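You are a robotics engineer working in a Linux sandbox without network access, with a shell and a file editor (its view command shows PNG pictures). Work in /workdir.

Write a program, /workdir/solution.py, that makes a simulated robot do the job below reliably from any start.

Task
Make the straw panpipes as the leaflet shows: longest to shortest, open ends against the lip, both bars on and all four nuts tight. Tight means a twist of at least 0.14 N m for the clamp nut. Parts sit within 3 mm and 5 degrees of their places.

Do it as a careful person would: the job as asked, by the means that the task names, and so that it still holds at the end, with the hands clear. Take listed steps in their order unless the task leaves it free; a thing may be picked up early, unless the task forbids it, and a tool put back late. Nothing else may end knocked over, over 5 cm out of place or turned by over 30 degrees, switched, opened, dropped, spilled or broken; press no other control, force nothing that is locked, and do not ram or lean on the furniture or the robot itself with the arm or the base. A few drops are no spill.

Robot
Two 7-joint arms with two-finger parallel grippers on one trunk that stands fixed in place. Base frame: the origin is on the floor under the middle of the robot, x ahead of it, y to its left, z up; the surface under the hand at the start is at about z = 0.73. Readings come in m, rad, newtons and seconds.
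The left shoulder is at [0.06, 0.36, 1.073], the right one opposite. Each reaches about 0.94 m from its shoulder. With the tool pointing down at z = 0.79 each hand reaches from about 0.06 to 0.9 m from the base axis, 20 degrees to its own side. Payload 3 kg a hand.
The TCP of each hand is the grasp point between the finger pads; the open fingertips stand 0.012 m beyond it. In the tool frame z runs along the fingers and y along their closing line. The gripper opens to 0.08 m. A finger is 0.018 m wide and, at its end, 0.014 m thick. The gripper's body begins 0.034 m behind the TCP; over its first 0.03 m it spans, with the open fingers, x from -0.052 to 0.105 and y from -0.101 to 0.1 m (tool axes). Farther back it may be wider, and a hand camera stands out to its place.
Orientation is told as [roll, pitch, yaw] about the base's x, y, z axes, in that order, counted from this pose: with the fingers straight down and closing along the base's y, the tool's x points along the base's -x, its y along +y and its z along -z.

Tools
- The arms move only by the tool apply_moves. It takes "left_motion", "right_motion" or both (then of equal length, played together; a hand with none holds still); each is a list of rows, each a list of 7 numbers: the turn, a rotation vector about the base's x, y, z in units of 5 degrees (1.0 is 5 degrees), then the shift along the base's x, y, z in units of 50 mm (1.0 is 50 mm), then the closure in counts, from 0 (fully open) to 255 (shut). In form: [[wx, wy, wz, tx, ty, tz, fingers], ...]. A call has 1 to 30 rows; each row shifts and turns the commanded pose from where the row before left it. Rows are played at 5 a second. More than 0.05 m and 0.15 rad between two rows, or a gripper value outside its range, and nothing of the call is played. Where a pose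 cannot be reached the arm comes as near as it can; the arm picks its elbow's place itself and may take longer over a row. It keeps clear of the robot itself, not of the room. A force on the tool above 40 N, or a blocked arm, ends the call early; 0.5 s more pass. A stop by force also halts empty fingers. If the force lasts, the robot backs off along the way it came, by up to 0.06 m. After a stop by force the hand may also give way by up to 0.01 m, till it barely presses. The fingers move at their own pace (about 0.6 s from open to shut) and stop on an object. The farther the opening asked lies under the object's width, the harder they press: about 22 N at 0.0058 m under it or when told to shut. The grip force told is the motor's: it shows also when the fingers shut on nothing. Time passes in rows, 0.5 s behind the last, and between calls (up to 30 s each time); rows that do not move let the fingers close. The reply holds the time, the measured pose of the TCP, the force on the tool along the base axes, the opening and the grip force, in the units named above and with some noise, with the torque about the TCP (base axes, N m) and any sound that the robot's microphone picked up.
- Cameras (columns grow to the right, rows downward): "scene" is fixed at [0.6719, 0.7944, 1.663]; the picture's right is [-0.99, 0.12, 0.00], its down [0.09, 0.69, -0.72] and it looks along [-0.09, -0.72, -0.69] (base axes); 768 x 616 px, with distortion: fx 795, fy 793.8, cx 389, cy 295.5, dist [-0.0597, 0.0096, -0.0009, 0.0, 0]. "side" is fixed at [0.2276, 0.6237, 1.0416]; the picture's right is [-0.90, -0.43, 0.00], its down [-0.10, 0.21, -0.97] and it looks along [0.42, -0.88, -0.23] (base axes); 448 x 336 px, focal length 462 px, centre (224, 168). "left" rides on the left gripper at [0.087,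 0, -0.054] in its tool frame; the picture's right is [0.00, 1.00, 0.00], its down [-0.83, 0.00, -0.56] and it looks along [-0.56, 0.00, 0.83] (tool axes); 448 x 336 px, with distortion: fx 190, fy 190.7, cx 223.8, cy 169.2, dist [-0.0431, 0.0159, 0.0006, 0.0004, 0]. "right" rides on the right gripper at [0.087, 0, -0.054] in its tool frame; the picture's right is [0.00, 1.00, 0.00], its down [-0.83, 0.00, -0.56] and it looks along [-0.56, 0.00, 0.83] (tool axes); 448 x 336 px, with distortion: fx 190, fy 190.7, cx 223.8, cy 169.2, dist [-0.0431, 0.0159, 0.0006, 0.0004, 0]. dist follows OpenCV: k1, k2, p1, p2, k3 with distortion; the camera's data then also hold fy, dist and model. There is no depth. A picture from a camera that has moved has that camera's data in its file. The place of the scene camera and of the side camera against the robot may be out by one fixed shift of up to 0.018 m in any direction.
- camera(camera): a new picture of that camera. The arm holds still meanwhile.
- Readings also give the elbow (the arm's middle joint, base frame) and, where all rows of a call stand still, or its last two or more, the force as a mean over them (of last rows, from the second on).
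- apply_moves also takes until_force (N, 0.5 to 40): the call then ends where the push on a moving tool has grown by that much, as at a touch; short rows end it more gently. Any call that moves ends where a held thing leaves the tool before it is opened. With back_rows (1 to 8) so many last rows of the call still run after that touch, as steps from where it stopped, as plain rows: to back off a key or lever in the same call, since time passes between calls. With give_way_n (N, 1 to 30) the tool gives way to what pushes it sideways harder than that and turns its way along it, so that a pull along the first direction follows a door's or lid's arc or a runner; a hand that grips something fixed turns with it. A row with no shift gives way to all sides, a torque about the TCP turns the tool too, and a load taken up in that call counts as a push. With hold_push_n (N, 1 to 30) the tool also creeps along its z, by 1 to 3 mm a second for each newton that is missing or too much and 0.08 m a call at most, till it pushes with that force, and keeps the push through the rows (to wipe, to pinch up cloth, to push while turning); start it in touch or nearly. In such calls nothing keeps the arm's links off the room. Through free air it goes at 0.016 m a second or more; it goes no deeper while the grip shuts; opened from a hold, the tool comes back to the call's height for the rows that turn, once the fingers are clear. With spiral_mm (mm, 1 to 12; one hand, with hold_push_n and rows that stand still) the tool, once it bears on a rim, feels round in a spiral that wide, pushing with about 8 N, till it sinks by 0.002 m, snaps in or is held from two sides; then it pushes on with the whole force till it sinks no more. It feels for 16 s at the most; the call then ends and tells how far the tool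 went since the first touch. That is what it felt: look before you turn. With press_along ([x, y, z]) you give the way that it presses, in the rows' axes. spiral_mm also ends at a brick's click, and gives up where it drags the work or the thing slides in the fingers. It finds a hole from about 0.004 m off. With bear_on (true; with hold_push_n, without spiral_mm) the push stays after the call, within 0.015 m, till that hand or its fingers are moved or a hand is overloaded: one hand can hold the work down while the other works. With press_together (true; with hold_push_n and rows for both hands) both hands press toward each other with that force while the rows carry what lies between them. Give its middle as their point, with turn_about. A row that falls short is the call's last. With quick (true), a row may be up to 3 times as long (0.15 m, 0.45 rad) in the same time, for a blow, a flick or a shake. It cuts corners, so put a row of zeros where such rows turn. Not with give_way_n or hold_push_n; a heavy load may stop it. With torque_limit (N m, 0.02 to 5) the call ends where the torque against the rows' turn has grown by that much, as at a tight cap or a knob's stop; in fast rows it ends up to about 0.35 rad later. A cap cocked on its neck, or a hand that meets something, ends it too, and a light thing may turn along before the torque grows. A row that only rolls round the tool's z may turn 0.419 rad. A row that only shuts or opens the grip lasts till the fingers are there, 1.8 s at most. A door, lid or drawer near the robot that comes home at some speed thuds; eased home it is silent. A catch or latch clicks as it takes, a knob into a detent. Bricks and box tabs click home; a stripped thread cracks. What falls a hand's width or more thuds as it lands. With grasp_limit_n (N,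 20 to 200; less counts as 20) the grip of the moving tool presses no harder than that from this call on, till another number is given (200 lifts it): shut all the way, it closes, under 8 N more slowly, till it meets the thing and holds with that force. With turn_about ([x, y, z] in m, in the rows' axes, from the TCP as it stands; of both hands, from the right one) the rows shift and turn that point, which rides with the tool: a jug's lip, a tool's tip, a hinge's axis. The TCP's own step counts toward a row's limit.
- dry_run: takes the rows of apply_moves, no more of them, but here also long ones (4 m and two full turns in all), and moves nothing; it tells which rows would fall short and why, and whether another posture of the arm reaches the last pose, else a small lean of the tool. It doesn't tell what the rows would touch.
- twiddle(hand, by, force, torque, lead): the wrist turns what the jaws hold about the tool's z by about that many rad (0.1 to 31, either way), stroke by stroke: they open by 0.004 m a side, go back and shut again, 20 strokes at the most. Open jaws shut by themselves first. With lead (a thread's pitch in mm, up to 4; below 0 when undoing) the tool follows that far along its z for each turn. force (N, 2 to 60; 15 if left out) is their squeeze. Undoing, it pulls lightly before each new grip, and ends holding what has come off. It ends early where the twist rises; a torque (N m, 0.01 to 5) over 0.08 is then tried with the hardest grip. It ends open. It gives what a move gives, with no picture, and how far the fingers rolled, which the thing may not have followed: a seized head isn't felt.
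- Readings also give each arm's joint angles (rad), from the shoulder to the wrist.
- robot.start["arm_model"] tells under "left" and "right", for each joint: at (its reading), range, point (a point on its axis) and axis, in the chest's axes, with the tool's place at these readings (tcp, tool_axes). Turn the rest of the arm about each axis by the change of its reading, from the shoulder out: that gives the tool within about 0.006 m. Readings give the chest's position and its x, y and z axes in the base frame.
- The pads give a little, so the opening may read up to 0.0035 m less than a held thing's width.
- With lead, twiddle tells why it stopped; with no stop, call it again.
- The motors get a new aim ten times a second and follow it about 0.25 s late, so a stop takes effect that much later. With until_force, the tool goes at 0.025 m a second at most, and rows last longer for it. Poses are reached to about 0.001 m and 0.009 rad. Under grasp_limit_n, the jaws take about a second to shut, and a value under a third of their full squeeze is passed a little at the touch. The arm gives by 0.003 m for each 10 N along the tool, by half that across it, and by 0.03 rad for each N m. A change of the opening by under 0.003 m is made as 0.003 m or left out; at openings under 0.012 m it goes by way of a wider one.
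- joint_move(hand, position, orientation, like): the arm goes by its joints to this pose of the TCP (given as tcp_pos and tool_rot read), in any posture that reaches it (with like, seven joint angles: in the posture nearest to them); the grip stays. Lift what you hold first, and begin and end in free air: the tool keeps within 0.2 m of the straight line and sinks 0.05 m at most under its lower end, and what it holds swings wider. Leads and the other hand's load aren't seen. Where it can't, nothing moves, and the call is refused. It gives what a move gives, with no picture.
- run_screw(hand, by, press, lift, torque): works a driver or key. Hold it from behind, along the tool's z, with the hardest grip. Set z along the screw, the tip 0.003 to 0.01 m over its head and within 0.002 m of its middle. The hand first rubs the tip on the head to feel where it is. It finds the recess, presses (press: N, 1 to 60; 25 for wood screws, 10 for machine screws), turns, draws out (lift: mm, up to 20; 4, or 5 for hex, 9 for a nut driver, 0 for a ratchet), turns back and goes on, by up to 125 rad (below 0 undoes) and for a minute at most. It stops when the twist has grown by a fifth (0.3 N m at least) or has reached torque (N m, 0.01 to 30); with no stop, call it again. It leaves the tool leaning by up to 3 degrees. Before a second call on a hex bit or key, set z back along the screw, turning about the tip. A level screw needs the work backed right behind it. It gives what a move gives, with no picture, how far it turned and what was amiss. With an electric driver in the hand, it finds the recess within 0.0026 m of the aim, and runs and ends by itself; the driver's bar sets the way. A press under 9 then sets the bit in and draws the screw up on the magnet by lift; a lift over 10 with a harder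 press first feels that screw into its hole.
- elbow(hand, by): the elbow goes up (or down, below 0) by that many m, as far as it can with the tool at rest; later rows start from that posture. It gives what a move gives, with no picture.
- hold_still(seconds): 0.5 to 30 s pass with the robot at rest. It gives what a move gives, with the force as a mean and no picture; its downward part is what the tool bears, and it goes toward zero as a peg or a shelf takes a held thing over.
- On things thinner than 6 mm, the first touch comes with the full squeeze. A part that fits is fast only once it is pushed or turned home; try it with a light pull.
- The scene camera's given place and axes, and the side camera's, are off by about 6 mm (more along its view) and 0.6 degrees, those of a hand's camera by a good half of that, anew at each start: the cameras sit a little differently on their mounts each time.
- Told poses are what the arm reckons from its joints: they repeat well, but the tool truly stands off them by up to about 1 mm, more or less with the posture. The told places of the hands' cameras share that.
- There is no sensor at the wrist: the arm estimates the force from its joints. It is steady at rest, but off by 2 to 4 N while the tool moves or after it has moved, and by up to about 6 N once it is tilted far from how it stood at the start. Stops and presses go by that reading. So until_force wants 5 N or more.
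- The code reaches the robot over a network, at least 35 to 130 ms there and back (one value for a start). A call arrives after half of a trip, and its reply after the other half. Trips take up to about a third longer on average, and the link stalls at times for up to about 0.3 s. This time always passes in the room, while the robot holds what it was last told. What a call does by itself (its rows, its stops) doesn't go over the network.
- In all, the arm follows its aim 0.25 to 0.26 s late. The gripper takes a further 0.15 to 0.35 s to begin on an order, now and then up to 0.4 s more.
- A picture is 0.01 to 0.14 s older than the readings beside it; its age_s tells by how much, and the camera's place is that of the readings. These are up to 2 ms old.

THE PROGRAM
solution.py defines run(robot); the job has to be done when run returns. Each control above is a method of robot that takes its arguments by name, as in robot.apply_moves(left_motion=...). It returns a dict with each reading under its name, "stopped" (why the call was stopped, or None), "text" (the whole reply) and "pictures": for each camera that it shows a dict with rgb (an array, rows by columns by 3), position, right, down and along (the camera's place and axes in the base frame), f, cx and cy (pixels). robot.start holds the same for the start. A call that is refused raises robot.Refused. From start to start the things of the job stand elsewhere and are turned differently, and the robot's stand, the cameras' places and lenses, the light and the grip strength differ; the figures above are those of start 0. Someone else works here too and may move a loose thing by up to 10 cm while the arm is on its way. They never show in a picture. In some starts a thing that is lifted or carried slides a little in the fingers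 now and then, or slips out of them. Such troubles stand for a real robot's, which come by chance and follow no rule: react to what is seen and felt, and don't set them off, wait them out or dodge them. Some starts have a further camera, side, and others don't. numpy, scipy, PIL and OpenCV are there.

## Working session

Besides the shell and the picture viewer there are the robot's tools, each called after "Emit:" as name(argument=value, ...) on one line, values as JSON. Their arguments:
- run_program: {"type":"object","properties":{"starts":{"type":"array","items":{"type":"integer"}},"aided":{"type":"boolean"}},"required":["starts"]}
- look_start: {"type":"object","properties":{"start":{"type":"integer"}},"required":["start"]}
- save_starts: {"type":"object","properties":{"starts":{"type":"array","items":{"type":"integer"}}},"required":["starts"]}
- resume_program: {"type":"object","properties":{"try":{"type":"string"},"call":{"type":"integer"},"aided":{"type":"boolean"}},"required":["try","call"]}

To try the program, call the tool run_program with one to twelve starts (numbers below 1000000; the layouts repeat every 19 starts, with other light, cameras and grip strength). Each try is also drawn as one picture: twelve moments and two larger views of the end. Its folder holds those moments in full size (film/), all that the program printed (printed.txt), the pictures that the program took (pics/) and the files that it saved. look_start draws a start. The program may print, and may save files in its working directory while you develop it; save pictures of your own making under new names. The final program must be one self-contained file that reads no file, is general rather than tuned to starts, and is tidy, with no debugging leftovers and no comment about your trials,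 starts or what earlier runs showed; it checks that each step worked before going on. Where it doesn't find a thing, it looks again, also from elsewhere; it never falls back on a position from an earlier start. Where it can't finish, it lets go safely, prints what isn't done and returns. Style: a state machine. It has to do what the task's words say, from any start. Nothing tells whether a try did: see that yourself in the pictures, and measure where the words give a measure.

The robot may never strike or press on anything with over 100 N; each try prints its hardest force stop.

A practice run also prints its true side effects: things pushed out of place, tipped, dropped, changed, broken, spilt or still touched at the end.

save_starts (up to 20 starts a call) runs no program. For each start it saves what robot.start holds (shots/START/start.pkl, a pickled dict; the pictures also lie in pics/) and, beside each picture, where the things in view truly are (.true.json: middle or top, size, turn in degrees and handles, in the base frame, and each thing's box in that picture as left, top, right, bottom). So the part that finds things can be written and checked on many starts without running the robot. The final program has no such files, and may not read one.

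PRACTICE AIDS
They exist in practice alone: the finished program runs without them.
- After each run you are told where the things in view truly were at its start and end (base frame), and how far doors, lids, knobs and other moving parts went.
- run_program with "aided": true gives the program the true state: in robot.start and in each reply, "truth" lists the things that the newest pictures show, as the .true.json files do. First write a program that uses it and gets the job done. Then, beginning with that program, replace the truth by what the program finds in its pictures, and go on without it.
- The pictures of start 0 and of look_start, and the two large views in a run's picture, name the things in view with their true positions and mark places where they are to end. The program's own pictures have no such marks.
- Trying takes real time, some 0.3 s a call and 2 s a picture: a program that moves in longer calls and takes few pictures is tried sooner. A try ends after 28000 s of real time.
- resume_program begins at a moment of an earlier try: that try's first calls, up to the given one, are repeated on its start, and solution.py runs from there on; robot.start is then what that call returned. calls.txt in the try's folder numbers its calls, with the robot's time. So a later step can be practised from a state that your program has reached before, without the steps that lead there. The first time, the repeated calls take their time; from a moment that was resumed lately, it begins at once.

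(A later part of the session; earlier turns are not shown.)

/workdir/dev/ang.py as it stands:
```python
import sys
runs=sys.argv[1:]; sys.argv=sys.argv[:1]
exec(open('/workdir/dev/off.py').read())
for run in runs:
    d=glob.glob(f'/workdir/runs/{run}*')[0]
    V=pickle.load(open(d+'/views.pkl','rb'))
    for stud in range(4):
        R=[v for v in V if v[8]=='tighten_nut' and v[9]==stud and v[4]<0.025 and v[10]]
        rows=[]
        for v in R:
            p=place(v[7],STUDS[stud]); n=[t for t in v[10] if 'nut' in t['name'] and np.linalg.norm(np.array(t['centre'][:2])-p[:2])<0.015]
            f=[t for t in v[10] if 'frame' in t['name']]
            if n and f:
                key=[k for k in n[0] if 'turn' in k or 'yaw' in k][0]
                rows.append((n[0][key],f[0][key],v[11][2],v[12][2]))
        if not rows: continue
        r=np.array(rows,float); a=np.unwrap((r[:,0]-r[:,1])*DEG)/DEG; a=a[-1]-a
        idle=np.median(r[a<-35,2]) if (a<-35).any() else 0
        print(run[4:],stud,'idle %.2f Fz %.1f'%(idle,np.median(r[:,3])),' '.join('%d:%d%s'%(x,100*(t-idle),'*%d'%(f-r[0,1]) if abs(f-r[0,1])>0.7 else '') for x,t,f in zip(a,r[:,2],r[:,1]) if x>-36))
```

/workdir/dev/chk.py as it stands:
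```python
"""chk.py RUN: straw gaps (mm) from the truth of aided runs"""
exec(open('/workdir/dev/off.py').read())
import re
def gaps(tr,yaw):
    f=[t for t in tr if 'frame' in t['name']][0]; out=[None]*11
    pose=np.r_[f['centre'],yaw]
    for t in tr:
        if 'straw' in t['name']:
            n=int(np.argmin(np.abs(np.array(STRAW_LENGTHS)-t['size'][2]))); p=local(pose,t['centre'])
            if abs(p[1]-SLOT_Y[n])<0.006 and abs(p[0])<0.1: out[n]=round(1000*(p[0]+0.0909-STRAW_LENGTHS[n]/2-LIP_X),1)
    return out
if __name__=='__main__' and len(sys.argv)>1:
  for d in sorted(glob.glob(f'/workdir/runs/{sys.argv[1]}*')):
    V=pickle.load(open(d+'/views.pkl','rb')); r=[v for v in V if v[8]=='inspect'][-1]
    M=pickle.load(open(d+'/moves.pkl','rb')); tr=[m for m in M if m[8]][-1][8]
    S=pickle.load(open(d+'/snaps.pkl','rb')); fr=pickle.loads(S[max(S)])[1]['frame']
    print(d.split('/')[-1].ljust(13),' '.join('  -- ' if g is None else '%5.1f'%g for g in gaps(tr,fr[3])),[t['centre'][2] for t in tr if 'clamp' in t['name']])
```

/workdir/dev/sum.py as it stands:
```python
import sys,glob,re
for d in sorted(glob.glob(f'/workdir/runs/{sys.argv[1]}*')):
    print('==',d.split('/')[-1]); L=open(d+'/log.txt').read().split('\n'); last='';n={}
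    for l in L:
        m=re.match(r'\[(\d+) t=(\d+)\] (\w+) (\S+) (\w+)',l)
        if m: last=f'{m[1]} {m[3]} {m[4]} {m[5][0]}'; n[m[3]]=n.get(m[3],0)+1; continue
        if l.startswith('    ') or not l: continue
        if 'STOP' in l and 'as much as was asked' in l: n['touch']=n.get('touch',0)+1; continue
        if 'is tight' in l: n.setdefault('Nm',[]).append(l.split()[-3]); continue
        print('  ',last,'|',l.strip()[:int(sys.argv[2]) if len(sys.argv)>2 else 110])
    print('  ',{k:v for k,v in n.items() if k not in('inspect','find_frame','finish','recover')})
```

Emit:
run_program(starts=[39,40,41,43,46,49,54,57,61,67,72,75], aided=true)

```text
start 39: the program ran to its end; ended at 1391 s after 1088 calls; force stops 0; side effects: none; picture: runs/044_start39/film.png
truly, at the start (base frame, m): panpipe frame middle [0.724, -0.22, 0.752], turned -90.0 degrees; long straw pipe middle [0.653, -0.494, 0.75], turned -86.0 degrees; long straw pipe middle [0.643, 0.121, 0.75], turned -90.0 degrees; long straw pipe middle [0.639, -0.621, 0.75], turned -86.0 degrees; long straw pipe middle [0.628, 0.205, 0.75], turned -90.0 degrees; long straw pipe middle [0.619, 0.037, 0.75], turned -90.0 degrees; long straw pipe middle [0.612, -0.538, 0.749], turned -86.0 degrees; long straw pipe middle [0.604, -0.005, 0.75], turned -90.0 degrees; short straw pipe middle [0.6, 0.163, 0.75], turned -90.0 degrees; short straw pipe middle [0.598, -0.582, 0.75], turned -86.0 degrees; short straw pipe middle [0.589, 0.079, 0.75], turned -90.0 degrees; short straw pipe middle [0.582, -0.456, 0.75], turned -86.0 degrees; clamp bar middle [0.538, -0.218, 0.748], turned -91.0 degrees; clamp bar middle [0.582, -0.219, 0.748], turned -91.0 degrees; clamp nut middle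 [0.795, 0.045, 0.743], turned -170.0 degrees; clamp nut middle [0.812, -0.451, 0.743], turned -108.0 degrees
truly, at the end (base frame, m): panpipe frame middle [0.681, -0.214, 0.752], turned -92.0 degrees; long straw pipe middle [0.719, -0.095, 0.748], turned -92.0 degrees; long straw pipe middle [0.705, -0.119, 0.748], turned -92.0 degrees; long straw pipe middle [0.695, -0.143, 0.748], turned -92.0 degrees; long straw pipe middle [0.688, -0.166, 0.748], turned -92.0 degrees; long straw pipe middle [0.679, -0.19, 0.748], turned -92.0 degrees; long straw pipe middle [0.671, -0.214, 0.748], turned -91.0 degrees; long straw pipe middle [0.663, -0.238, 0.748], turned -92.0 degrees; short straw pipe middle [0.658, -0.261, 0.748], turned -92.0 degrees; short straw pipe middle [0.652, -0.286, 0.748], turned -91.0 degrees; short straw pipe middle [0.646, -0.31, 0.748], turned -92.0 degrees; short straw pipe middle [0.643, -0.333, 0.748], turned -92.0 degrees; clamp bar middle [0.62, -0.213, 0.759], turned -92.0 degrees; clamp bar middle [0.714, -0.215, 0.759], turned -110.0 degrees; clamp nut middle [0.768, -0.069, 0.771], turned 146.0 degrees; clamp nut middle [0.66, -0.362, 0.771], turned -132.0 degrees
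The panpipes are finished.
calls 1088 t 1391.2 cpu 65

start 40: the program ran to its end; ended at 1302 s after 1017 calls; force stops 0; side effects: none; picture: runs/044_start40/film.png
truly, at the start (base frame, m): panpipe frame middle [0.724, -0.22, 0.752], turned -90.0 degrees; long straw pipe middle [0.656, -0.477, 0.75], turned -90.0 degrees; long straw pipe middle [0.643, 0.121, 0.75], turned -90.0 degrees; long straw pipe middle [0.633, -0.603, 0.75], turned -90.0 degrees; long straw pipe middle [0.628, 0.205, 0.75], turned -90.0 degrees; long straw pipe middle [0.619, 0.037, 0.75], turned -90.0 degrees; long straw pipe middle [0.612, -0.519, 0.749], turned -90.0 degrees; long straw pipe middle [0.604, -0.005, 0.75], turned -90.0 degrees; short straw pipe middle [0.6, 0.163, 0.75], turned -90.0 degrees; short straw pipe middle [0.595, -0.561, 0.75], turned -90.0 degrees; short straw pipe middle [0.589, 0.079, 0.75], turned -90.0 degrees; short straw pipe middle [0.587, -0.435, 0.75], turned -90.0 degrees; clamp bar middle [0.533, -0.22, 0.748], turned -90.0 degrees; clamp bar middle [0.577, -0.22, 0.748], turned -90.0 degrees; clamp nut middle [0.743, 0.038, 0.743], turned 83.0 degrees; clamp nut middle [0.711, -0.434, 0.743], turned -85.0 degrees
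truly, at the end (base frame, m): panpipe frame middle [0.686, -0.22, 0.752], turned -94.0 degrees; long straw pipe middle [0.729, -0.102, 0.748], turned -94.0 degrees; long straw pipe middle [0.714, -0.125, 0.748], turned -94.0 degrees; long straw pipe middle [0.703, -0.149, 0.748], turned -95.0 degrees; long straw pipe middle [0.695, -0.173, 0.748], turned -94.0 degrees; long straw pipe middle [0.686, -0.196, 0.748], turned -94.0 degrees; long straw pipe middle [0.675, -0.219, 0.748], turned -94.0 degrees; long straw pipe middle [0.667, -0.243, 0.748], turned -94.0 degrees; short straw pipe middle [0.661, -0.266, 0.748], turned -95.0 degrees; short straw pipe middle [0.653, -0.29, 0.748], turned -95.0 degrees; short straw pipe middle [0.646, -0.314, 0.748], turned -94.0 degrees; short straw pipe middle [0.642, -0.337, 0.748], turned -94.0 degrees; clamp bar middle [0.625, -0.216, 0.759], turned -94.0 degrees; clamp bar middle [0.719, -0.223, 0.759], turned -113.0 degrees; clamp nut middle [0.78, -0.078, 0.771], turned 77.0 degrees; clamp nut middle [0.659, -0.366, 0.771], turned -108.0 degrees
The panpipes are finished.
calls 1017 t 1302.5 cpu 56

start 41: the program ran to its end; ended at 1298 s after 1004 calls; force stops 0; side effects: none; picture: runs/044_start41/film.png
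truly, at the start (base frame, m): panpipe frame middle [0.724, -0.22, 0.752], turned -90.0 degrees; long straw pipe middle [0.656, -0.477, 0.75], turned -90.0 degrees; long straw pipe middle [0.643, 0.121, 0.75], turned -90.0 degrees; long straw pipe middle [0.633, -0.603, 0.75], turned -90.0 degrees; long straw pipe middle [0.628, 0.205, 0.75], turned -90.0 degrees; long straw pipe middle [0.619, 0.037, 0.75], turned -90.0 degrees; long straw pipe middle [0.612, -0.519, 0.749], turned -90.0 degrees; long straw pipe middle [0.604, -0.005, 0.75], turned -90.0 degrees; short straw pipe middle [0.6, 0.163, 0.75], turned -90.0 degrees; short straw pipe middle [0.595, -0.561, 0.75], turned -90.0 degrees; short straw pipe middle [0.589, 0.079, 0.75], turned -90.0 degrees; short straw pipe middle [0.587, -0.435, 0.75], turned -90.0 degrees; clamp bar middle [0.534, -0.224, 0.748], turned -87.0 degrees; clamp bar middle [0.578, -0.222, 0.748], turned -87.0 degrees; clamp nut middle [0.708, 0.001, 0.743], turned -38.0 degrees; clamp nut middle [0.798, -0.465, 0.743], turned -90.0 degrees
truly, at the end (base frame, m): panpipe frame middle [0.691, -0.219, 0.752], turned -95.0 degrees; long straw pipe middle [0.737, -0.103, 0.748], turned -95.0 degrees; long straw pipe middle [0.722, -0.126, 0.748], turned -95.0 degrees; long straw pipe middle [0.709, -0.149, 0.748], turned -95.0 degrees; long straw pipe middle [0.703, -0.173, 0.748], turned -95.0 degrees; long straw pipe middle [0.691, -0.196, 0.748], turned -95.0 degrees; long straw pipe middle [0.681, -0.219, 0.748], turned -95.0 degrees; long straw pipe middle [0.672, -0.242, 0.748], turned -95.0 degrees; short straw pipe middle [0.666, -0.266, 0.748], turned -95.0 degrees; short straw pipe middle [0.658, -0.289, 0.748],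 turned 84.0 degrees; short straw pipe middle [0.651, -0.313, 0.748], turned -95.0 degrees; short straw pipe middle [0.646, -0.336, 0.748], turned -95.0 degrees; clamp bar middle [0.631, -0.214, 0.759], turned -95.0 degrees; clamp bar middle [0.724, -0.223, 0.759], turned -114.0 degrees; clamp nut middle [0.787, -0.08, 0.771], turned -36.0 degrees; clamp nut middle [0.644, -0.066, 0.771], turned -76.0 degrees
The panpipes are finished.
calls 1004 t 1298.3 cpu 57

start 43: the program ran to its end; ended at 1318 s after 1079 calls; force stops 0; side effects: none; picture: runs/044_start43/film.png
truly, at the start (base frame, m): panpipe frame middle [0.725, -0.209, 0.752], turned -90.0 degrees; long straw pipe middle [0.656, -0.491, 0.75], turned -94.0 degrees; long straw pipe middle [0.643, 0.121, 0.75], turned -90.0 degrees; long straw pipe middle [0.626, -0.615, 0.75], turned -94.0 degrees; long straw pipe middle [0.628, 0.205, 0.75], turned -90.0 degrees; long straw pipe middle [0.619, 0.037, 0.75], turned -90.0 degrees; long straw pipe middle [0.61, -0.53, 0.749], turned -94.0 degrees; long straw pipe middle [0.604, -0.005, 0.75], turned -90.0 degrees; short straw pipe middle [0.6, 0.163, 0.75], turned -90.0 degrees; short straw pipe middle [0.59, -0.571, 0.75], turned -94.0 degrees; short straw pipe middle [0.589, 0.079, 0.75], turned -90.0 degrees; short straw pipe middle [0.59, -0.445, 0.75], turned -94.0 degrees; clamp bar middle [0.529, -0.214, 0.748], turned -94.0 degrees; clamp bar middle [0.573, -0.217, 0.748], turned -94.0 degrees; clamp nut middle [0.74, 0.043, 0.743], turned 112.0 degrees; clamp nut middle [0.799, -0.488, 0.743], turned -94.0 degrees
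truly, at the end (base frame, m): panpipe frame middle [0.681, -0.211, 0.752], turned -93.0 degrees; long straw pipe middle [0.723, -0.092, 0.748], turned -93.0 degrees; long straw pipe middle [0.709, -0.116, 0.748], turned -93.0 degrees; long straw pipe middle [0.696, -0.139, 0.748], turned -93.0 degrees; long straw pipe middle [0.691, -0.163, 0.748], turned -93.0 degrees; long straw pipe middle [0.681, -0.186, 0.748], turned -93.0 degrees; long straw pipe middle [0.671, -0.21, 0.748], turned -93.0 degrees; long straw pipe middle [0.663, -0.234, 0.748], turned -93.0 degrees; short straw pipe middle [0.659, -0.257, 0.748], turned 5.0 degrees; short straw pipe middle [0.651, -0.281, 0.748], turned -93.0 degrees; short straw pipe middle [0.644, -0.305, 0.748], turned -93.0 degrees; short straw pipe middle [0.641, -0.329, 0.748], turned -93.0 degrees; clamp bar middle [0.62, -0.208, 0.759], turned -93.0 degrees; clamp bar middle [0.714, -0.213, 0.759], turned -112.0 degrees; clamp nut middle [0.772, -0.067, 0.771], turned 114.0 degrees; clamp nut middle [0.612, -0.355, 0.771], turned -111.0 degrees
The panpipes are finished.
calls 1079 t 1317.8 cpu 62

start 46: the program ran to its end; ended at 1370 s after 1130 calls; force stops 0; side effects: none; picture: runs/044_start46/film.png
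truly, at the start (base frame, m): panpipe frame middle [0.722, -0.233, 0.752], turned -90.0 degrees; long straw pipe middle [0.653, -0.481, 0.75], turned -87.0 degrees; long straw pipe middle [0.643, 0.121, 0.75], turned -90.0 degrees; long straw pipe middle [0.637, -0.608, 0.75], turned -87.0 degrees; long straw pipe middle [0.628, 0.205, 0.75], turned -90.0 degrees; long straw pipe middle [0.619, 0.037, 0.75], turned -90.0 degrees; long straw pipe middle [0.611, -0.526, 0.749], turned -87.0 degrees; long straw pipe middle [0.604, -0.005, 0.75], turned -90.0 degrees; short straw pipe middle [0.6, 0.163, 0.75], turned -90.0 degrees; short straw pipe middle [0.596, -0.569, 0.75], turned -87.0 degrees; short straw pipe middle [0.589, 0.079, 0.75], turned -90.0 degrees; short straw pipe middle [0.582, -0.443, 0.75], turned -87.0 degrees; clamp bar middle [0.525, -0.217, 0.748], turned -87.0 degrees; clamp bar middle [0.569, -0.215, 0.748], turned -87.0 degrees; clamp nut middle [0.727, 0.004, 0.743], turned -87.0 degrees; clamp nut middle [0.737, -0.436, 0.743], turned -95.0 degrees
truly, at the end (base frame, m): panpipe frame middle [0.678, -0.231, 0.752], turned -91.0 degrees; long straw pipe middle [0.714, -0.112, 0.748], turned -91.0 degrees; long straw pipe middle [0.703, -0.136, 0.748], turned -91.0 degrees; long straw pipe middle [0.691, -0.159, 0.748], turned -91.0 degrees; long straw pipe middle [0.685, -0.183, 0.748], turned -91.0 degrees; long straw pipe middle [0.677, -0.207, 0.748], turned -91.0 degrees; long straw pipe middle [0.669, -0.231, 0.748], turned -91.0 degrees; long straw pipe middle [0.659, -0.254, 0.748], turned 89.0 degrees; short straw pipe middle [0.655, -0.278, 0.748], turned -91.0 degrees; short straw pipe middle [0.65, -0.302, 0.748],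 turned -91.0 degrees; short straw pipe middle [0.644, -0.326, 0.748], turned -92.0 degrees; short straw pipe middle [0.641, -0.35, 0.748], turned -92.0 degrees; clamp bar middle [0.617, -0.23, 0.759], turned -91.0 degrees; clamp bar middle [0.711, -0.232, 0.759], turned -110.0 degrees; clamp nut middle [0.764, -0.085, 0.771], turned -77.0 degrees; clamp nut middle [0.613, -0.377, 0.771], turned -115.0 degrees
The panpipes are finished.
calls 1130 t 1369.7 cpu 62

start 49: the program ran to its end; ended at 1267 s after 994 calls; force stops 0; side effects: none; picture: runs/044_start49/film.png
truly, at the start (base frame, m): panpipe frame middle [0.723, -0.27, 0.752], turned -90.0 degrees; long straw pipe middle [0.656, -0.527, 0.75], turned -90.0 degrees; long straw pipe middle [0.644, 0.071, 0.75], turned -90.0 degrees; long straw pipe middle [0.633, -0.653, 0.75], turned -90.0 degrees; long straw pipe middle [0.628, 0.155, 0.75], turned -90.0 degrees; long straw pipe middle [0.619, -0.013, 0.75], turned -90.0 degrees; long straw pipe middle [0.612, -0.569, 0.749], turned -90.0 degrees; long straw pipe middle [0.604, -0.055, 0.75], turned -90.0 degrees; short straw pipe middle [0.601, 0.113, 0.75], turned -90.0 degrees; short straw pipe middle [0.595, -0.611, 0.75], turned -90.0 degrees; short straw pipe middle [0.59, 0.029, 0.75], turned -90.0 degrees; short straw pipe middle [0.587, -0.485, 0.75], turned -90.0 degrees; clamp bar middle [0.533, -0.27, 0.748], turned -90.0 degrees; clamp bar middle [0.577, -0.27, 0.748], turned -90.0 degrees; clamp nut middle [0.72, -0.018, 0.743], turned -136.0 degrees; clamp nut middle [0.739, -0.487, 0.743], turned -2.0 degrees
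truly, at the end (base frame, m): panpipe frame middle [0.686, -0.269, 0.752], turned -93.0 degrees; long straw pipe middle [0.727, -0.151, 0.748], turned -93.0 degrees; long straw pipe middle [0.713, -0.174, 0.748], turned -93.0 degrees; long straw pipe middle [0.702, -0.198, 0.748], turned -93.0 degrees; long straw pipe middle [0.696, -0.222, 0.748], turned -93.0 degrees; long straw pipe middle [0.686, -0.245, 0.748], turned -93.0 degrees; long straw pipe middle [0.676, -0.269, 0.748], turned -93.0 degrees; long straw pipe middle [0.668, -0.292, 0.748], turned -93.0 degrees; short straw pipe middle [0.663, -0.316, 0.748], turned -93.0 degrees; short straw pipe middle [0.656, -0.34, 0.748], turned -93.0 degrees; short straw pipe middle [0.649, -0.364, 0.748], turned -93.0 degrees; short straw pipe middle [0.646, -0.388, 0.748], turned -93.0 degrees; clamp bar middle [0.625, -0.267, 0.759], turned -93.0 degrees; clamp bar middle [0.72, -0.271, 0.759], turned -112.0 degrees; clamp nut middle [0.777, -0.126, 0.771], turned -138.0 degrees; clamp nut middle [0.662, -0.416, 0.771], turned -26.0 degrees
The panpipes are finished.
calls 994 t 1267.0 cpu 58

start 54: the program ran to its end; ended at 1309 s after 1078 calls; force stops 0; side effects: none; picture: runs/044_start54/film.png
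truly, at the start (base frame, m): panpipe frame middle [0.724, -0.17, 0.752], turned -90.0 degrees; long straw pipe middle [0.66, -0.438, 0.75], turned -89.0 degrees; long straw pipe middle [0.643, 0.171, 0.75], turned -90.0 degrees; long straw pipe middle [0.64, -0.564, 0.75], turned -89.0 degrees; long straw pipe middle [0.628, 0.255, 0.75], turned -90.0 degrees; long straw pipe middle [0.619, 0.087, 0.75], turned -90.0 degrees; long straw pipe middle [0.617, -0.48, 0.749], turned -89.0 degrees; long straw pipe middle [0.604, 0.045, 0.75], turned -90.0 degrees; short straw pipe middle [0.6, 0.213, 0.75], turned -90.0 degrees; short straw pipe middle [0.601, -0.523, 0.75], turned -89.0 degrees; short straw pipe middle [0.589, 0.129, 0.75], turned -90.0 degrees; short straw pipe middle [0.591, -0.397, 0.75], turned -89.0 degrees; clamp bar middle [0.533, -0.17, 0.748], turned -90.0 degrees; clamp bar middle [0.577, -0.17, 0.748], turned -90.0 degrees; clamp nut middle [0.722, 0.088, 0.743], turned -11.0 degrees; clamp nut middle [0.789, -0.402, 0.743], turned -166.0 degrees
truly, at the end (base frame, m): panpipe frame middle [0.683, -0.167, 0.752], turned -92.0 degrees; long straw pipe middle [0.723, -0.049, 0.748], turned -92.0 degrees; long straw pipe middle [0.709, -0.072, 0.748], turned -92.0 degrees; long straw pipe middle [0.698, -0.096, 0.748], turned -92.0 degrees; long straw pipe middle [0.692, -0.119, 0.748], turned -92.0 degrees; long straw pipe middle [0.682, -0.143, 0.748], turned -92.0 degrees; long straw pipe middle [0.673, -0.167, 0.748], turned 88.0 degrees; long straw pipe middle [0.665, -0.19, 0.748], turned -92.0 degrees; short straw pipe middle [0.661, -0.214, 0.748], turned -92.0 degrees; short straw pipe middle [0.654, -0.238, 0.748], turned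 -92.0 degrees; short straw pipe middle [0.648, -0.262, 0.748], turned -93.0 degrees; short straw pipe middle [0.644, -0.286, 0.748], turned -92.0 degrees; clamp bar middle [0.622, -0.164, 0.759], turned -92.0 degrees; clamp bar middle [0.716, -0.168, 0.759], turned -111.0 degrees; clamp nut middle [0.772, -0.022, 0.771], turned 1.0 degrees; clamp nut middle [0.662, -0.314, 0.771], turned -172.0 degrees
The panpipes are finished.
calls 1078 t 1309.1 cpu 60

start 57: the program ran to its end; ended at 1338 s after 1074 calls; force stops 0; side effects: none; picture: runs/044_start57/film.png
truly, at the start (base frame, m): panpipe frame middle [0.724, -0.22, 0.752], turned -90.0 degrees; long straw pipe middle [0.652, -0.478, 0.75], turned -89.0 degrees; long straw pipe middle [0.643, 0.121, 0.75], turned -90.0 degrees; long straw pipe middle [0.631, -0.605, 0.75], turned -89.0 degrees; long straw pipe middle [0.628, 0.205, 0.75], turned -90.0 degrees; long straw pipe middle [0.619, 0.037, 0.75], turned -90.0 degrees; long straw pipe middle [0.608, -0.521, 0.749], turned -89.0 degrees; long straw pipe middle [0.604, -0.005, 0.75], turned -90.0 degrees; short straw pipe middle [0.6, 0.163, 0.75], turned -90.0 degrees; short straw pipe middle [0.592, -0.563, 0.75], turned -89.0 degrees; short straw pipe middle [0.589, 0.079, 0.75], turned -90.0 degrees; short straw pipe middle [0.583, -0.437, 0.75], turned -89.0 degrees; clamp bar middle [0.541, -0.22, 0.748], turned -88.0 degrees; clamp bar middle [0.585, -0.219, 0.748], turned -88.0 degrees; clamp nut middle [0.798, 0.025, 0.743], turned -90.0 degrees; clamp nut middle [0.825, -0.501, 0.738], turned -47.0 degrees
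truly, at the end (base frame, m): panpipe frame middle [0.683, -0.219, 0.752], turned -91.0 degrees; long straw pipe middle [0.72, -0.1, 0.748], turned -91.0 degrees; long straw pipe middle [0.707, -0.124, 0.748], turned -91.0 degrees; long straw pipe middle [0.697, -0.147, 0.748], turned -91.0 degrees; long straw pipe middle [0.69, -0.171, 0.748], turned -91.0 degrees; long straw pipe middle [0.682, -0.195, 0.748], turned -91.0 degrees; long straw pipe middle [0.674, -0.219, 0.748], turned -91.0 degrees; long straw pipe middle [0.666, -0.243, 0.748], turned -91.0 degrees; short straw pipe middle [0.661, -0.267, 0.748], turned -91.0 degrees; short straw pipe middle [0.655, -0.291, 0.748], turned -91.0 degrees; short straw pipe middle [0.649, -0.314, 0.748], turned -91.0 degrees; short straw pipe middle [0.646, -0.338, 0.748], turned -160.0 degrees; clamp bar middle [0.622, -0.219, 0.759], turned -91.0 degrees; clamp bar middle [0.716, -0.22, 0.759], turned -110.0 degrees; clamp nut middle [0.625, -0.07, 0.771], turned -144.0 degrees; clamp nut middle [0.619, -0.366, 0.771], turned 104.0 degrees
The panpipes are finished.
calls 1074 t 1338.3 cpu 62

start 61: the program ran to its end; ended at 1434 s after 1262 calls; force stops 0; side effects: none; picture: runs/044_start61/film.png
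truly, at the start (base frame, m): panpipe frame middle [0.723, -0.22, 0.752], turned -90.0 degrees; long straw pipe middle [0.66, -0.49, 0.75], turned -95.0 degrees; long straw pipe middle [0.644, 0.121, 0.75], turned -90.0 degrees; long straw pipe middle [0.627, -0.614, 0.75], turned -95.0 degrees; long straw pipe middle [0.628, 0.205, 0.75], turned -90.0 degrees; long straw pipe middle [0.619, 0.037, 0.75], turned -90.0 degrees; long straw pipe middle [0.613, -0.528, 0.749], turned -95.0 degrees; long straw pipe middle [0.604, -0.005, 0.75], turned -90.0 degrees; short straw pipe middle [0.601, 0.163, 0.75], turned -90.0 degrees; short straw pipe middle [0.592, -0.568, 0.75], turned -95.0 degrees; short straw pipe middle [0.59, 0.079, 0.75], turned -90.0 degrees; short straw pipe middle [0.596, -0.442, 0.75], turned -95.0 degrees; clamp bar middle [0.53, -0.228, 0.748], turned -86.0 degrees; clamp bar middle [0.574, -0.225, 0.748], turned -86.0 degrees; clamp nut middle [0.758, 0.044, 0.743], turned 16.0 degrees; clamp nut middle [0.803, -0.49, 0.743], turned -95.0 degrees
truly, at the end (base frame, m): panpipe frame middle [0.687, -0.222, 0.752], turned -93.0 degrees; long straw pipe middle [0.726, -0.104, 0.748], turned -93.0 degrees; long straw pipe middle [0.713, -0.127, 0.748], turned -93.0 degrees; long straw pipe middle [0.703, -0.151, 0.748], turned -93.0 degrees; long straw pipe middle [0.695, -0.174, 0.748], turned -93.0 degrees; long straw pipe middle [0.686, -0.198, 0.748], turned -93.0 degrees; long straw pipe middle [0.678, -0.222, 0.748], turned -93.0 degrees; long straw pipe middle [0.669, -0.245, 0.748], turned -93.0 degrees; short straw pipe middle [0.664, -0.269, 0.748], turned -93.0 degrees; short straw pipe middle [0.657, -0.293, 0.748], turned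 -92.0 degrees; short straw pipe middle [0.65, -0.316, 0.748], turned -93.0 degrees; short straw pipe middle [0.647, -0.34, 0.748], turned -93.0 degrees; clamp bar middle [0.626, -0.219, 0.759], turned -93.0 degrees; clamp bar middle [0.72, -0.224, 0.759], turned -111.0 degrees; clamp nut middle [0.777, -0.078, 0.771], turned -36.0 degrees; clamp nut middle [0.619, -0.367, 0.771], turned -119.0 degrees
The panpipes are finished.
calls 1262 t 1434.1 cpu 67

start 67: the program ran to its end; ended at 1571 s after 1140 calls; force stops 0; side effects: none; picture: runs/044_start67/film.png
truly, at the start (base frame, m): panpipe frame middle [0.774, -0.22, 0.752], turned -90.0 degrees; long straw pipe middle [0.71, -0.505, 0.75], turned -90.0 degrees; long straw pipe middle [0.693, 0.121, 0.75], turned -90.0 degrees; long straw pipe middle [0.687, -0.631, 0.75], turned -90.0 degrees; long straw pipe middle [0.678, 0.205, 0.75], turned -90.0 degrees; long straw pipe middle [0.669, 0.037, 0.75], turned -90.0 degrees; long straw pipe middle [0.666, -0.547, 0.749], turned -90.0 degrees; long straw pipe middle [0.654, -0.005, 0.75], turned -90.0 degrees; short straw pipe middle [0.65, 0.163, 0.75], turned -90.0 degrees; short straw pipe middle [0.648, -0.589, 0.75], turned -90.0 degrees; short straw pipe middle [0.639, 0.079, 0.75], turned -90.0 degrees; short straw pipe middle [0.642, -0.463, 0.75], turned -90.0 degrees; clamp bar middle [0.592, -0.223, 0.748], turned -91.0 degrees; clamp bar middle [0.636, -0.224, 0.748], turned -91.0 degrees; clamp nut middle [0.789, 0.051, 0.743], turned 61.0 degrees; clamp nut middle [0.852, -0.494, 0.743], turned -90.0 degrees
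truly, at the end (base frame, m): panpipe frame middle [0.731, -0.221, 0.752], turned -91.0 degrees; long straw pipe middle [0.767, -0.102, 0.748], turned -91.0 degrees; long straw pipe middle [0.755, -0.126, 0.748], turned -91.0 degrees; long straw pipe middle [0.744, -0.149, 0.748], turned -91.0 degrees; long straw pipe middle [0.739, -0.173, 0.748], turned -91.0 degrees; long straw pipe middle [0.73, -0.197, 0.748], turned -91.0 degrees; long straw pipe middle [0.722, -0.221, 0.748], turned -91.0 degrees; long straw pipe middle [0.714, -0.244, 0.748], turned -91.0 degrees; short straw pipe middle [0.709, -0.269, 0.748], turned -91.0 degrees; short straw pipe middle [0.702, -0.292, 0.748], turned -91.0 degrees; short straw pipe middle [0.697, -0.317, 0.748], turned -91.0 degrees; short straw pipe middle [0.695, -0.34, 0.748], turned -92.0 degrees; clamp bar middle [0.67, -0.22, 0.759], turned -91.0 degrees; clamp bar middle [0.764, -0.222, 0.759], turned -110.0 degrees; clamp nut middle [0.817, -0.075, 0.771], turned 23.0 degrees; clamp nut middle [0.667, -0.368, 0.771], turned -107.0 degrees
The panpipes are finished.
calls 1140 t 1571.1 cpu 63

start 72: the program ran to its end; ended at 1381 s after 1030 calls; force stops 0; side effects: none; picture: runs/044_start72/film.png
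truly, at the start (base frame, m): panpipe frame middle [0.723, -0.22, 0.752], turned -90.0 degrees; long straw pipe middle [0.656, -0.477, 0.75], turned -90.0 degrees; long straw pipe middle [0.644, 0.121, 0.75], turned -90.0 degrees; long straw pipe middle [0.633, -0.603, 0.75], turned -90.0 degrees; long straw pipe middle [0.628, 0.205, 0.75], turned -90.0 degrees; long straw pipe middle [0.619, 0.037, 0.75], turned -90.0 degrees; long straw pipe middle [0.612, -0.519, 0.749], turned -90.0 degrees; long straw pipe middle [0.604, -0.005, 0.75], turned -90.0 degrees; short straw pipe middle [0.601, 0.163, 0.75], turned -90.0 degrees; short straw pipe middle [0.595, -0.561, 0.75], turned -90.0 degrees; short straw pipe middle [0.59, 0.079, 0.75], turned -90.0 degrees; short straw pipe middle [0.587, -0.435, 0.75], turned -90.0 degrees; clamp bar middle [0.54, -0.225, 0.748], turned -90.0 degrees; clamp bar middle [0.584, -0.225, 0.748], turned -90.0 degrees; clamp nut middle [0.783, 0.009, 0.743], turned 170.0 degrees; clamp nut middle [0.758, -0.43, 0.743], turned 88.0 degrees
truly, at the end (base frame, m): panpipe frame middle [0.684, -0.22, 0.752], turned -91.0 degrees; long straw pipe middle [0.719, -0.1, 0.748], turned -91.0 degrees; long straw pipe middle [0.708, -0.124, 0.748], turned -91.0 degrees; long straw pipe middle [0.697, -0.148, 0.748], turned -91.0 degrees; long straw pipe middle [0.691, -0.172, 0.748], turned -91.0 degrees; long straw pipe middle [0.682, -0.195, 0.748], turned -91.0 degrees; long straw pipe middle [0.673, -0.219, 0.748], turned -91.0 degrees; long straw pipe middle [0.666, -0.244, 0.748], turned 89.0 degrees; short straw pipe middle [0.662, -0.267, 0.748], turned -91.0 degrees; short straw pipe middle [0.656, -0.291, 0.748], turned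 -90.0 degrees; short straw pipe middle [0.651, -0.315, 0.748], turned -91.0 degrees; short straw pipe middle [0.648, -0.339, 0.748], turned -167.0 degrees; clamp bar middle [0.622, -0.218, 0.759], turned -91.0 degrees; clamp bar middle [0.717, -0.219, 0.759], turned -109.0 degrees; clamp nut middle [0.624, -0.071, 0.771], turned 109.0 degrees; clamp nut middle [0.666, -0.367, 0.771], turned 77.0 degrees
The panpipes are finished.
calls 1030 t 1381.4 cpu 61

start 75: the program ran to its end; ended at 1514 s after 1121 calls; force stops 0; side effects: none; picture: runs/044_start75/film.png
truly, at the start (base frame, m): panpipe frame middle [0.773, -0.12, 0.752], turned -90.0 degrees; long straw pipe middle [0.706, -0.377, 0.75], turned -90.0 degrees; long straw pipe middle [0.693, 0.221, 0.75], turned -90.0 degrees; long straw pipe middle [0.683, -0.503, 0.75], turned -90.0 degrees; long straw pipe middle [0.678, 0.305, 0.75], turned -90.0 degrees; long straw pipe middle [0.669, 0.137, 0.75], turned -90.0 degrees; long straw pipe middle [0.662, -0.419, 0.749], turned -90.0 degrees; long straw pipe middle [0.654, 0.095, 0.75], turned -90.0 degrees; short straw pipe middle [0.65, 0.263, 0.75], turned -90.0 degrees; short straw pipe middle [0.645, -0.461, 0.75], turned -90.0 degrees; short straw pipe middle [0.639, 0.179, 0.75], turned -90.0 degrees; short straw pipe middle [0.637, -0.335, 0.75], turned -90.0 degrees; clamp bar middle [0.586, -0.116, 0.748], turned -92.0 degrees; clamp bar middle [0.63, -0.118, 0.748], turned -92.0 degrees; clamp nut middle [0.817, 0.107, 0.743], turned 41.0 degrees; clamp nut middle [0.834, -0.33, 0.743], turned -147.0 degrees
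truly, at the end (base frame, m): panpipe frame middle [0.734, -0.114, 0.752], turned -94.0 degrees; long straw pipe middle [0.775, 0.004, 0.748], turned -94.0 degrees; long straw pipe middle [0.762, -0.019, 0.748], turned -94.0 degrees; long straw pipe middle [0.75, -0.043, 0.748], turned -94.0 degrees; long straw pipe middle [0.744, -0.066, 0.748], turned -93.0 degrees; long straw pipe middle [0.733, -0.09, 0.748], turned -93.0 degrees; long straw pipe middle [0.724, -0.113, 0.748], turned -94.0 degrees; long straw pipe middle [0.715, -0.137, 0.748], turned -94.0 degrees; short straw pipe middle [0.71, -0.161, 0.748], turned -93.0 degrees; short straw pipe middle [0.703, -0.184, 0.748], turned -93.0 degrees; short straw pipe middle [0.696, -0.208, 0.748], turned 87.0 degrees; short straw pipe middle [0.693, -0.231, 0.748], turned -93.0 degrees; clamp bar middle [0.673, -0.11, 0.759], turned -94.0 degrees; clamp bar middle [0.767, -0.116, 0.759], turned -112.0 degrees; clamp nut middle [0.826, 0.029, 0.771], turned -7.0 degrees; clamp nut middle [0.663, -0.258, 0.771], turned -163.0 degrees
The panpipes are finished.
calls 1121 t 1514.0 cpu 64
```

```bash
cd /workdir; python3 dev/chk.py 044; python3 dev/sum.py 044 100 | grep -v "finish None" | sed "s/'draw_frame_in': 1, //; s/'lay_straw': 11, //; s/'run_nut_down': 4, //; s/'//g"; python3 dev/ang.py 044_start39 044_start40 044_start41 044_start43 044_start46 044_start49 044_start54 044_start57 044_start61 044_start67 044_start72 044_start75 | cut -c1-200
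```

```text
044_start39     0.7  -0.6   0.6  -0.8  -0.1   0.6   0.3  -0.5   0.2  -0.1   0.0 [0.759, 0.759, 0.771, 0.771]
044_start40     0.2  -1.0   0.3  -0.9   0.8  -0.4   0.4  -0.4  -0.6  -0.8  -0.6 [0.759, 0.759, 0.771, 0.771]
044_start41     1.2   0.4   0.1   1.3   0.5   0.6   0.8   0.5   0.7   0.9   0.6 [0.759, 0.759, 0.771, 0.771]
044_start43     1.5   0.8  -0.4   0.9   1.2   0.6   0.9   1.7   1.0   0.3   1.1 [0.759, 0.759, 0.771, 0.771]
044_start46    -0.5   1.0   0.0  -0.5   1.1   1.6  -0.9  -0.9   0.7   0.2   0.2 [0.759, 0.759, 0.771, 0.771]
044_start49     1.1   0.3   1.0   1.2   1.4   0.6   0.8   0.5   0.7  -0.0   0.7 [0.759, 0.759, 0.771, 0.771]
044_start54     1.3   0.2   0.7   0.6   0.6   0.6   0.5   1.0   1.0   1.0   0.5 [0.759, 0.759, 0.771, 0.771]
044_start57     0.8   0.2   1.2  -0.3   1.1   1.6   1.1   0.0   0.5  -0.0  -0.1 [0.759, 0.759, 0.771, 0.771]
044_start61    -0.3  -0.3   1.3  -0.6   0.5   1.6   0.7   0.3   0.4  -0.6   0.0 [0.759, 0.759, 0.771, 0.771]
044_start67     0.2   0.6   0.5   0.8   1.2   1.6   1.0  -0.1  -0.8  -0.4   0.5 [0.759, 0.759, 0.771, 0.771]
044_start72    -0.5   0.8   0.6  -0.0   0.3  -0.4  -0.1  -0.3   0.1   0.4   0.2 [0.759, 0.759, 0.771, 0.771]
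044_start75    -0.2   0.2   0.2   0.6   0.1   0.6   0.1   0.0   0.5  -0.0   0.9 [0.759, 0.759, 0.771, 0.771]
== 044_start39
   {fetch_straw: 11, seat_straw: 16, fetch_bar: 2, lay_bar: 2, fetch_nut: 4, start_nut: 4, tighten_nut: 4, Nm: [0.35, 0.40, 0.42, 0.37]}
== 044_start40
   {fetch_straw: 11, seat_straw: 16, fetch_bar: 2, lay_bar: 2, fetch_nut: 4, start_nut: 4, tighten_nut: 4, Nm: [0.48, 0.40, 0.38, 0.36]}
== 044_start41
   {fetch_straw: 11, seat_straw: 13, fetch_bar: 2, lay_bar: 2, fetch_nut: 4, start_nut: 4, tighten_nut: 4, Nm: [0.38, 0.35, 0.42, 0.31]}
== 044_start43
   {fetch_straw: 11, seat_straw: 12, fetch_bar: 2, lay_bar: 2, fetch_nut: 5, start_nut: 4, set_nut_aside: 1, tighten_nut: 4, Nm: [0.41, 0.42, 0.41, 0.45]}
== 044_start46
   {fetch_straw: 11, seat_straw: 17, fetch_bar: 2, lay_bar: 2, fetch_nut: 4, start_nut: 4, tighten_nut: 4, Nm: [0.39, 0.42, 0.35, 0.34]}
== 044_start49
   {fetch_straw: 11, seat_straw: 12, fetch_bar: 2, lay_bar: 2, fetch_nut: 5, start_nut: 5, set_nut_aside: 1, touch: 1, tighten_nut: 4, Nm: [0.45, 0.40, 0.39, 0.27]}
== 044_start54
   {fetch_straw: 11, seat_straw: 12, fetch_bar: 2, lay_bar: 2, fetch_nut: 4, start_nut: 4, tighten_nut: 4, Nm: [0.32, 0.39, 0.36, 0.34]}
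== 044_start57
   {fetch_straw: 11, seat_straw: 13, fetch_bar: 2, lay_bar: 2, fetch_nut: 6, start_nut: 4, set_nut_aside: 2, tighten_nut: 4, Nm: [0.29, 0.43, 0.32, 0.41], square_frame: 1}
== 044_start61
   {fetch_straw: 11, seat_straw: 17, fetch_bar: 2, lay_bar: 2, fetch_nut: 4, start_nut: 4, tighten_nut: 4, Nm: [0.40, 0.39, 0.27, 0.30], square_frame: 1}
== 044_start67
   {fetch_straw: 11, seat_straw: 16, fetch_bar: 2, lay_bar: 2, fetch_nut: 6, start_nut: 4, set_nut_aside: 2, tighten_nut: 4, Nm: [0.45, 0.46, 0.34, 0.44]}
== 044_start72
   {fetch_straw: 11, seat_straw: 11, fetch_bar: 2, lay_bar: 2, touch: 2, fetch_nut: 4, start_nut: 4, tighten_nut: 4, Nm: [0.35, 0.35, 0.29, 0.38], square_frame: 1}
== 044_start75
   {fetch_straw: 12, seat_straw: 11, set_straw_aside: 1, fetch_bar: 2, lay_bar: 2, fetch_nut: 5, start_nut: 4, set_nut_aside: 1, tighten_nut: 4, Nm: [0.32, 0.33, 0.39, 0.39]}
start39 0 idle 0.06 Fz 3.8 -34:14 -28:10 -22:8 -19:5 -18:11 -14:15 -13:1 -13:1 -13:12 -13:3 -13:-3 -13:-6 -13:2 -13:19 -10:10 -8:27 -5:33 -3:28 -1:39*-1 0:39*-1
start39 2 idle 0.07 Fz 4.6 -32:-9 -29:0 -27:0 -24:9 -21:30 -18:16 -15:10 -12:3 -10:28 -7:26 -5:20 -2:34 0:43
start40 0 idle 0.15 Fz 4.8 -34:-10 -28:11 -21:-3 -18:8 -15:11 -14:-3*-1 -11:27*-1 -8:-3*-1 -5:31*-1 -2:44*-1 0:30*-1
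start40 2 idle 0.06 Fz 5.2 -33:12 -27:14 -24:14 -21:12 -18:22 -16:26 -13:17 -10:8 -8:28 -5:35 -3:27 -3:10 -3:11 -2:13 -2:30 -2:19 -2:7 -2:22 -2:15 -2:24 -2:38 0:38
start41 0 idle 0.03 Fz 4.5 -32:6*-1 -26:13*-1 -23:14*-1 -20:4*-1 -17:14*-1 -15:22*-1 -13:7*-1 -12:14*-1 -12:14*-1 -12:14*-1 -12:17*-1 -12:8*-1 -11:1 -11:3 -10:12 -9:17 -7:18 -4:26 -1:39 0:31
start41 2 idle 0.07 Fz 4.0 -34:0 -28:-8 -21:7 -15:15 -13:17 -10:17 -7:21 -5:30 -2:27 0:41 0:1*-3
start43 0 idle 0.06 Fz 3.4 -35:4 -29:11 -26:-4 -24:17 -21:13 -19:9 -16:21 -14:12 -11:10 -9:14 -7:26 -5:23*-1 -3:36*-1 0:39*-1
start43 3 idle 0.04 Fz 5.0 -30:-2 -27:3 -24:10 -21:13 -19:9 -16:13 -15:10 -15:1 -14:3 -14:-3 -14:-2 -15:-7 -14:22 -12:21 -9:29 -7:20 -5:29 -2:28 0:43
start46 0 idle -0.05 Fz 2.8 -35:4 -32:5 -30:-5 -27:6 -24:11 -22:13 -19:23 -15:26 -14:24 -12:31 -9:28 -7:27 -4:26 -2:39 0:38
start46 3 idle -0.06 Fz 2.8 -35:-4 -32:8 -29:-2 -26:16 -23:15 -21:5 -21:10 -21:7 -21:6 -21:9 -21:0 -21:-6 -19:15 -17:17 -14:12 -12:13 -10:16 -7:21 -5:17 -4:19 -4:25 -4:22 -4:17 -4:-1 -4:4 -3:3 -3:-3 -
start49 0 idle -0.11 Fz 4.8 -31:-3 -24:6 -18:10 -15:20 -13:14 -10:16 -7:36 -5:38 -2:28 0:45 0:36
start49 2 idle -0.10 Fz 6.8 -30:-3 -24:-6 -21:11 -18:10 -15:14 -12:17 -10:26 -7:17 -4:37 -2:33 0:39
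start54 0 idle 0.14 Fz 3.7 -31:-10 -25:-7 -18:9 -15:9 -13:3 -10:0 -7:14 -4:15 -4:12 -4:19 -4:9 -3:13 -3:0 -3:3 -3:-10 -3:-3 -3:0 -3:-12 -3:-3 -3:-5 -1:30 0:32
start54 2 idle 0.11 Fz 4.0 -32:8 -29:16 -26:-3 -24:0 -20:-1 -18:21 -15:8 -12:10 -10:9 -7:18 -4:28 -2:32 -2:31 -1:22 -1:22 -1:26 -1:21 0:4 0:7 0:19 0:19 0:18 0:13 0:11 0:41 0:35
start57 1 idle 0.02 Fz 4.1 -34:-2 -28:-3 -25:3 -22:16 -19:10 -16:21 -13:14 -11:26 -8:30 -5:26 -3:28 0:43
start57 3 idle 0.03 Fz 4.4 -32:8 -26:11 -23:16 -20:10 -17:11 -14:21 -12:26 -9:25 -6:32 -6:27 -5:39 -5:25 -5:35 -5:21 -5:31 -5:23 -5:21 -4:14 -4:18 -4:11 -4:22 -2:41 0:39
start61 0 idle 0.01 Fz 4.4 -31:11 -25:3 -22:4 -22:16 -22:17 -22:10 -22:-4 -22:0 -22:3 -21:12 -19:16 -17:18 -14:26 -12:27 -9:25 -7:26 -3:26 -2:17 -2:27 -2:23 -2:23 -2:17 -2:1 -2:12 -2:6 -2:8 -2:1 -2:-3
start61 3 idle 0.01 Fz 5.9 -32:4 -25:-4 -19:1 -16:1 -13:13 -10:4 -8:18 -5:27 -4:34*-1 -3:23*-1 -3:18*-1 -3:23*-1 -3:8*-1 -2:21*-1 -2:22*-1 -2:24*-1 -2:16*-1 -2:8*-1 -2:17*-1 -2:16*-1 -2:0*-1 -2:21*-1 
start67 0 idle 0.07 Fz 4.0 -33:10 -27:6 -24:-3 -21:17 -18:12 -15:30 -12:31 -9:35 -8:36*-1 -4:27*-1 -2:44*-1 0:45*-1
start67 3 idle 0.08 Fz 4.0 -29:0 -23:5 -20:6 -18:13 -15:6 -12:23 -10:5 -7:15 -5:27 -4:26 -4:21 -4:18 -4:12 -4:13 -3:15 -3:-3 -4:-8 -3:20 -3:36 0:44
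start72 1 idle 0.04 Fz 3.0 -29:2 -27:11 -24:14 -22:21 -21:4 -21:4 -21:0 -21:6 -21:0 -19:14 -17:13 -14:26 -12:27 -10:23 -7:33 -5:21 -3:29 0:30
start72 2 idle 0.04 Fz 2.3 -32:-1 -26:5 -23:13 -20:3 -17:-1 -14:3 -11:9 -9:7 -6:28 -3:28 -1:24 0:-3*-2
start75 0 idle -0.18 Fz 3.2 -32:7*1 -27:-6*1 -21:13*1 -19:17 -16:-3 -13:25 -10:27 -8:28 -5:28 -3:22 -2:48 -1:25 -1:21 -1:20 0:35 0:25 0:20 0:3 0:6 0:32 0:32*-1
start75 3 idle -0.06 Fz 3.5 -33:12*1 -27:13*1 -24:14*1 -21:12*1 -18:23*1 -16:24*1 -13:25*1 -10:25 -9:17 -6:25 -3:41 0:36
```

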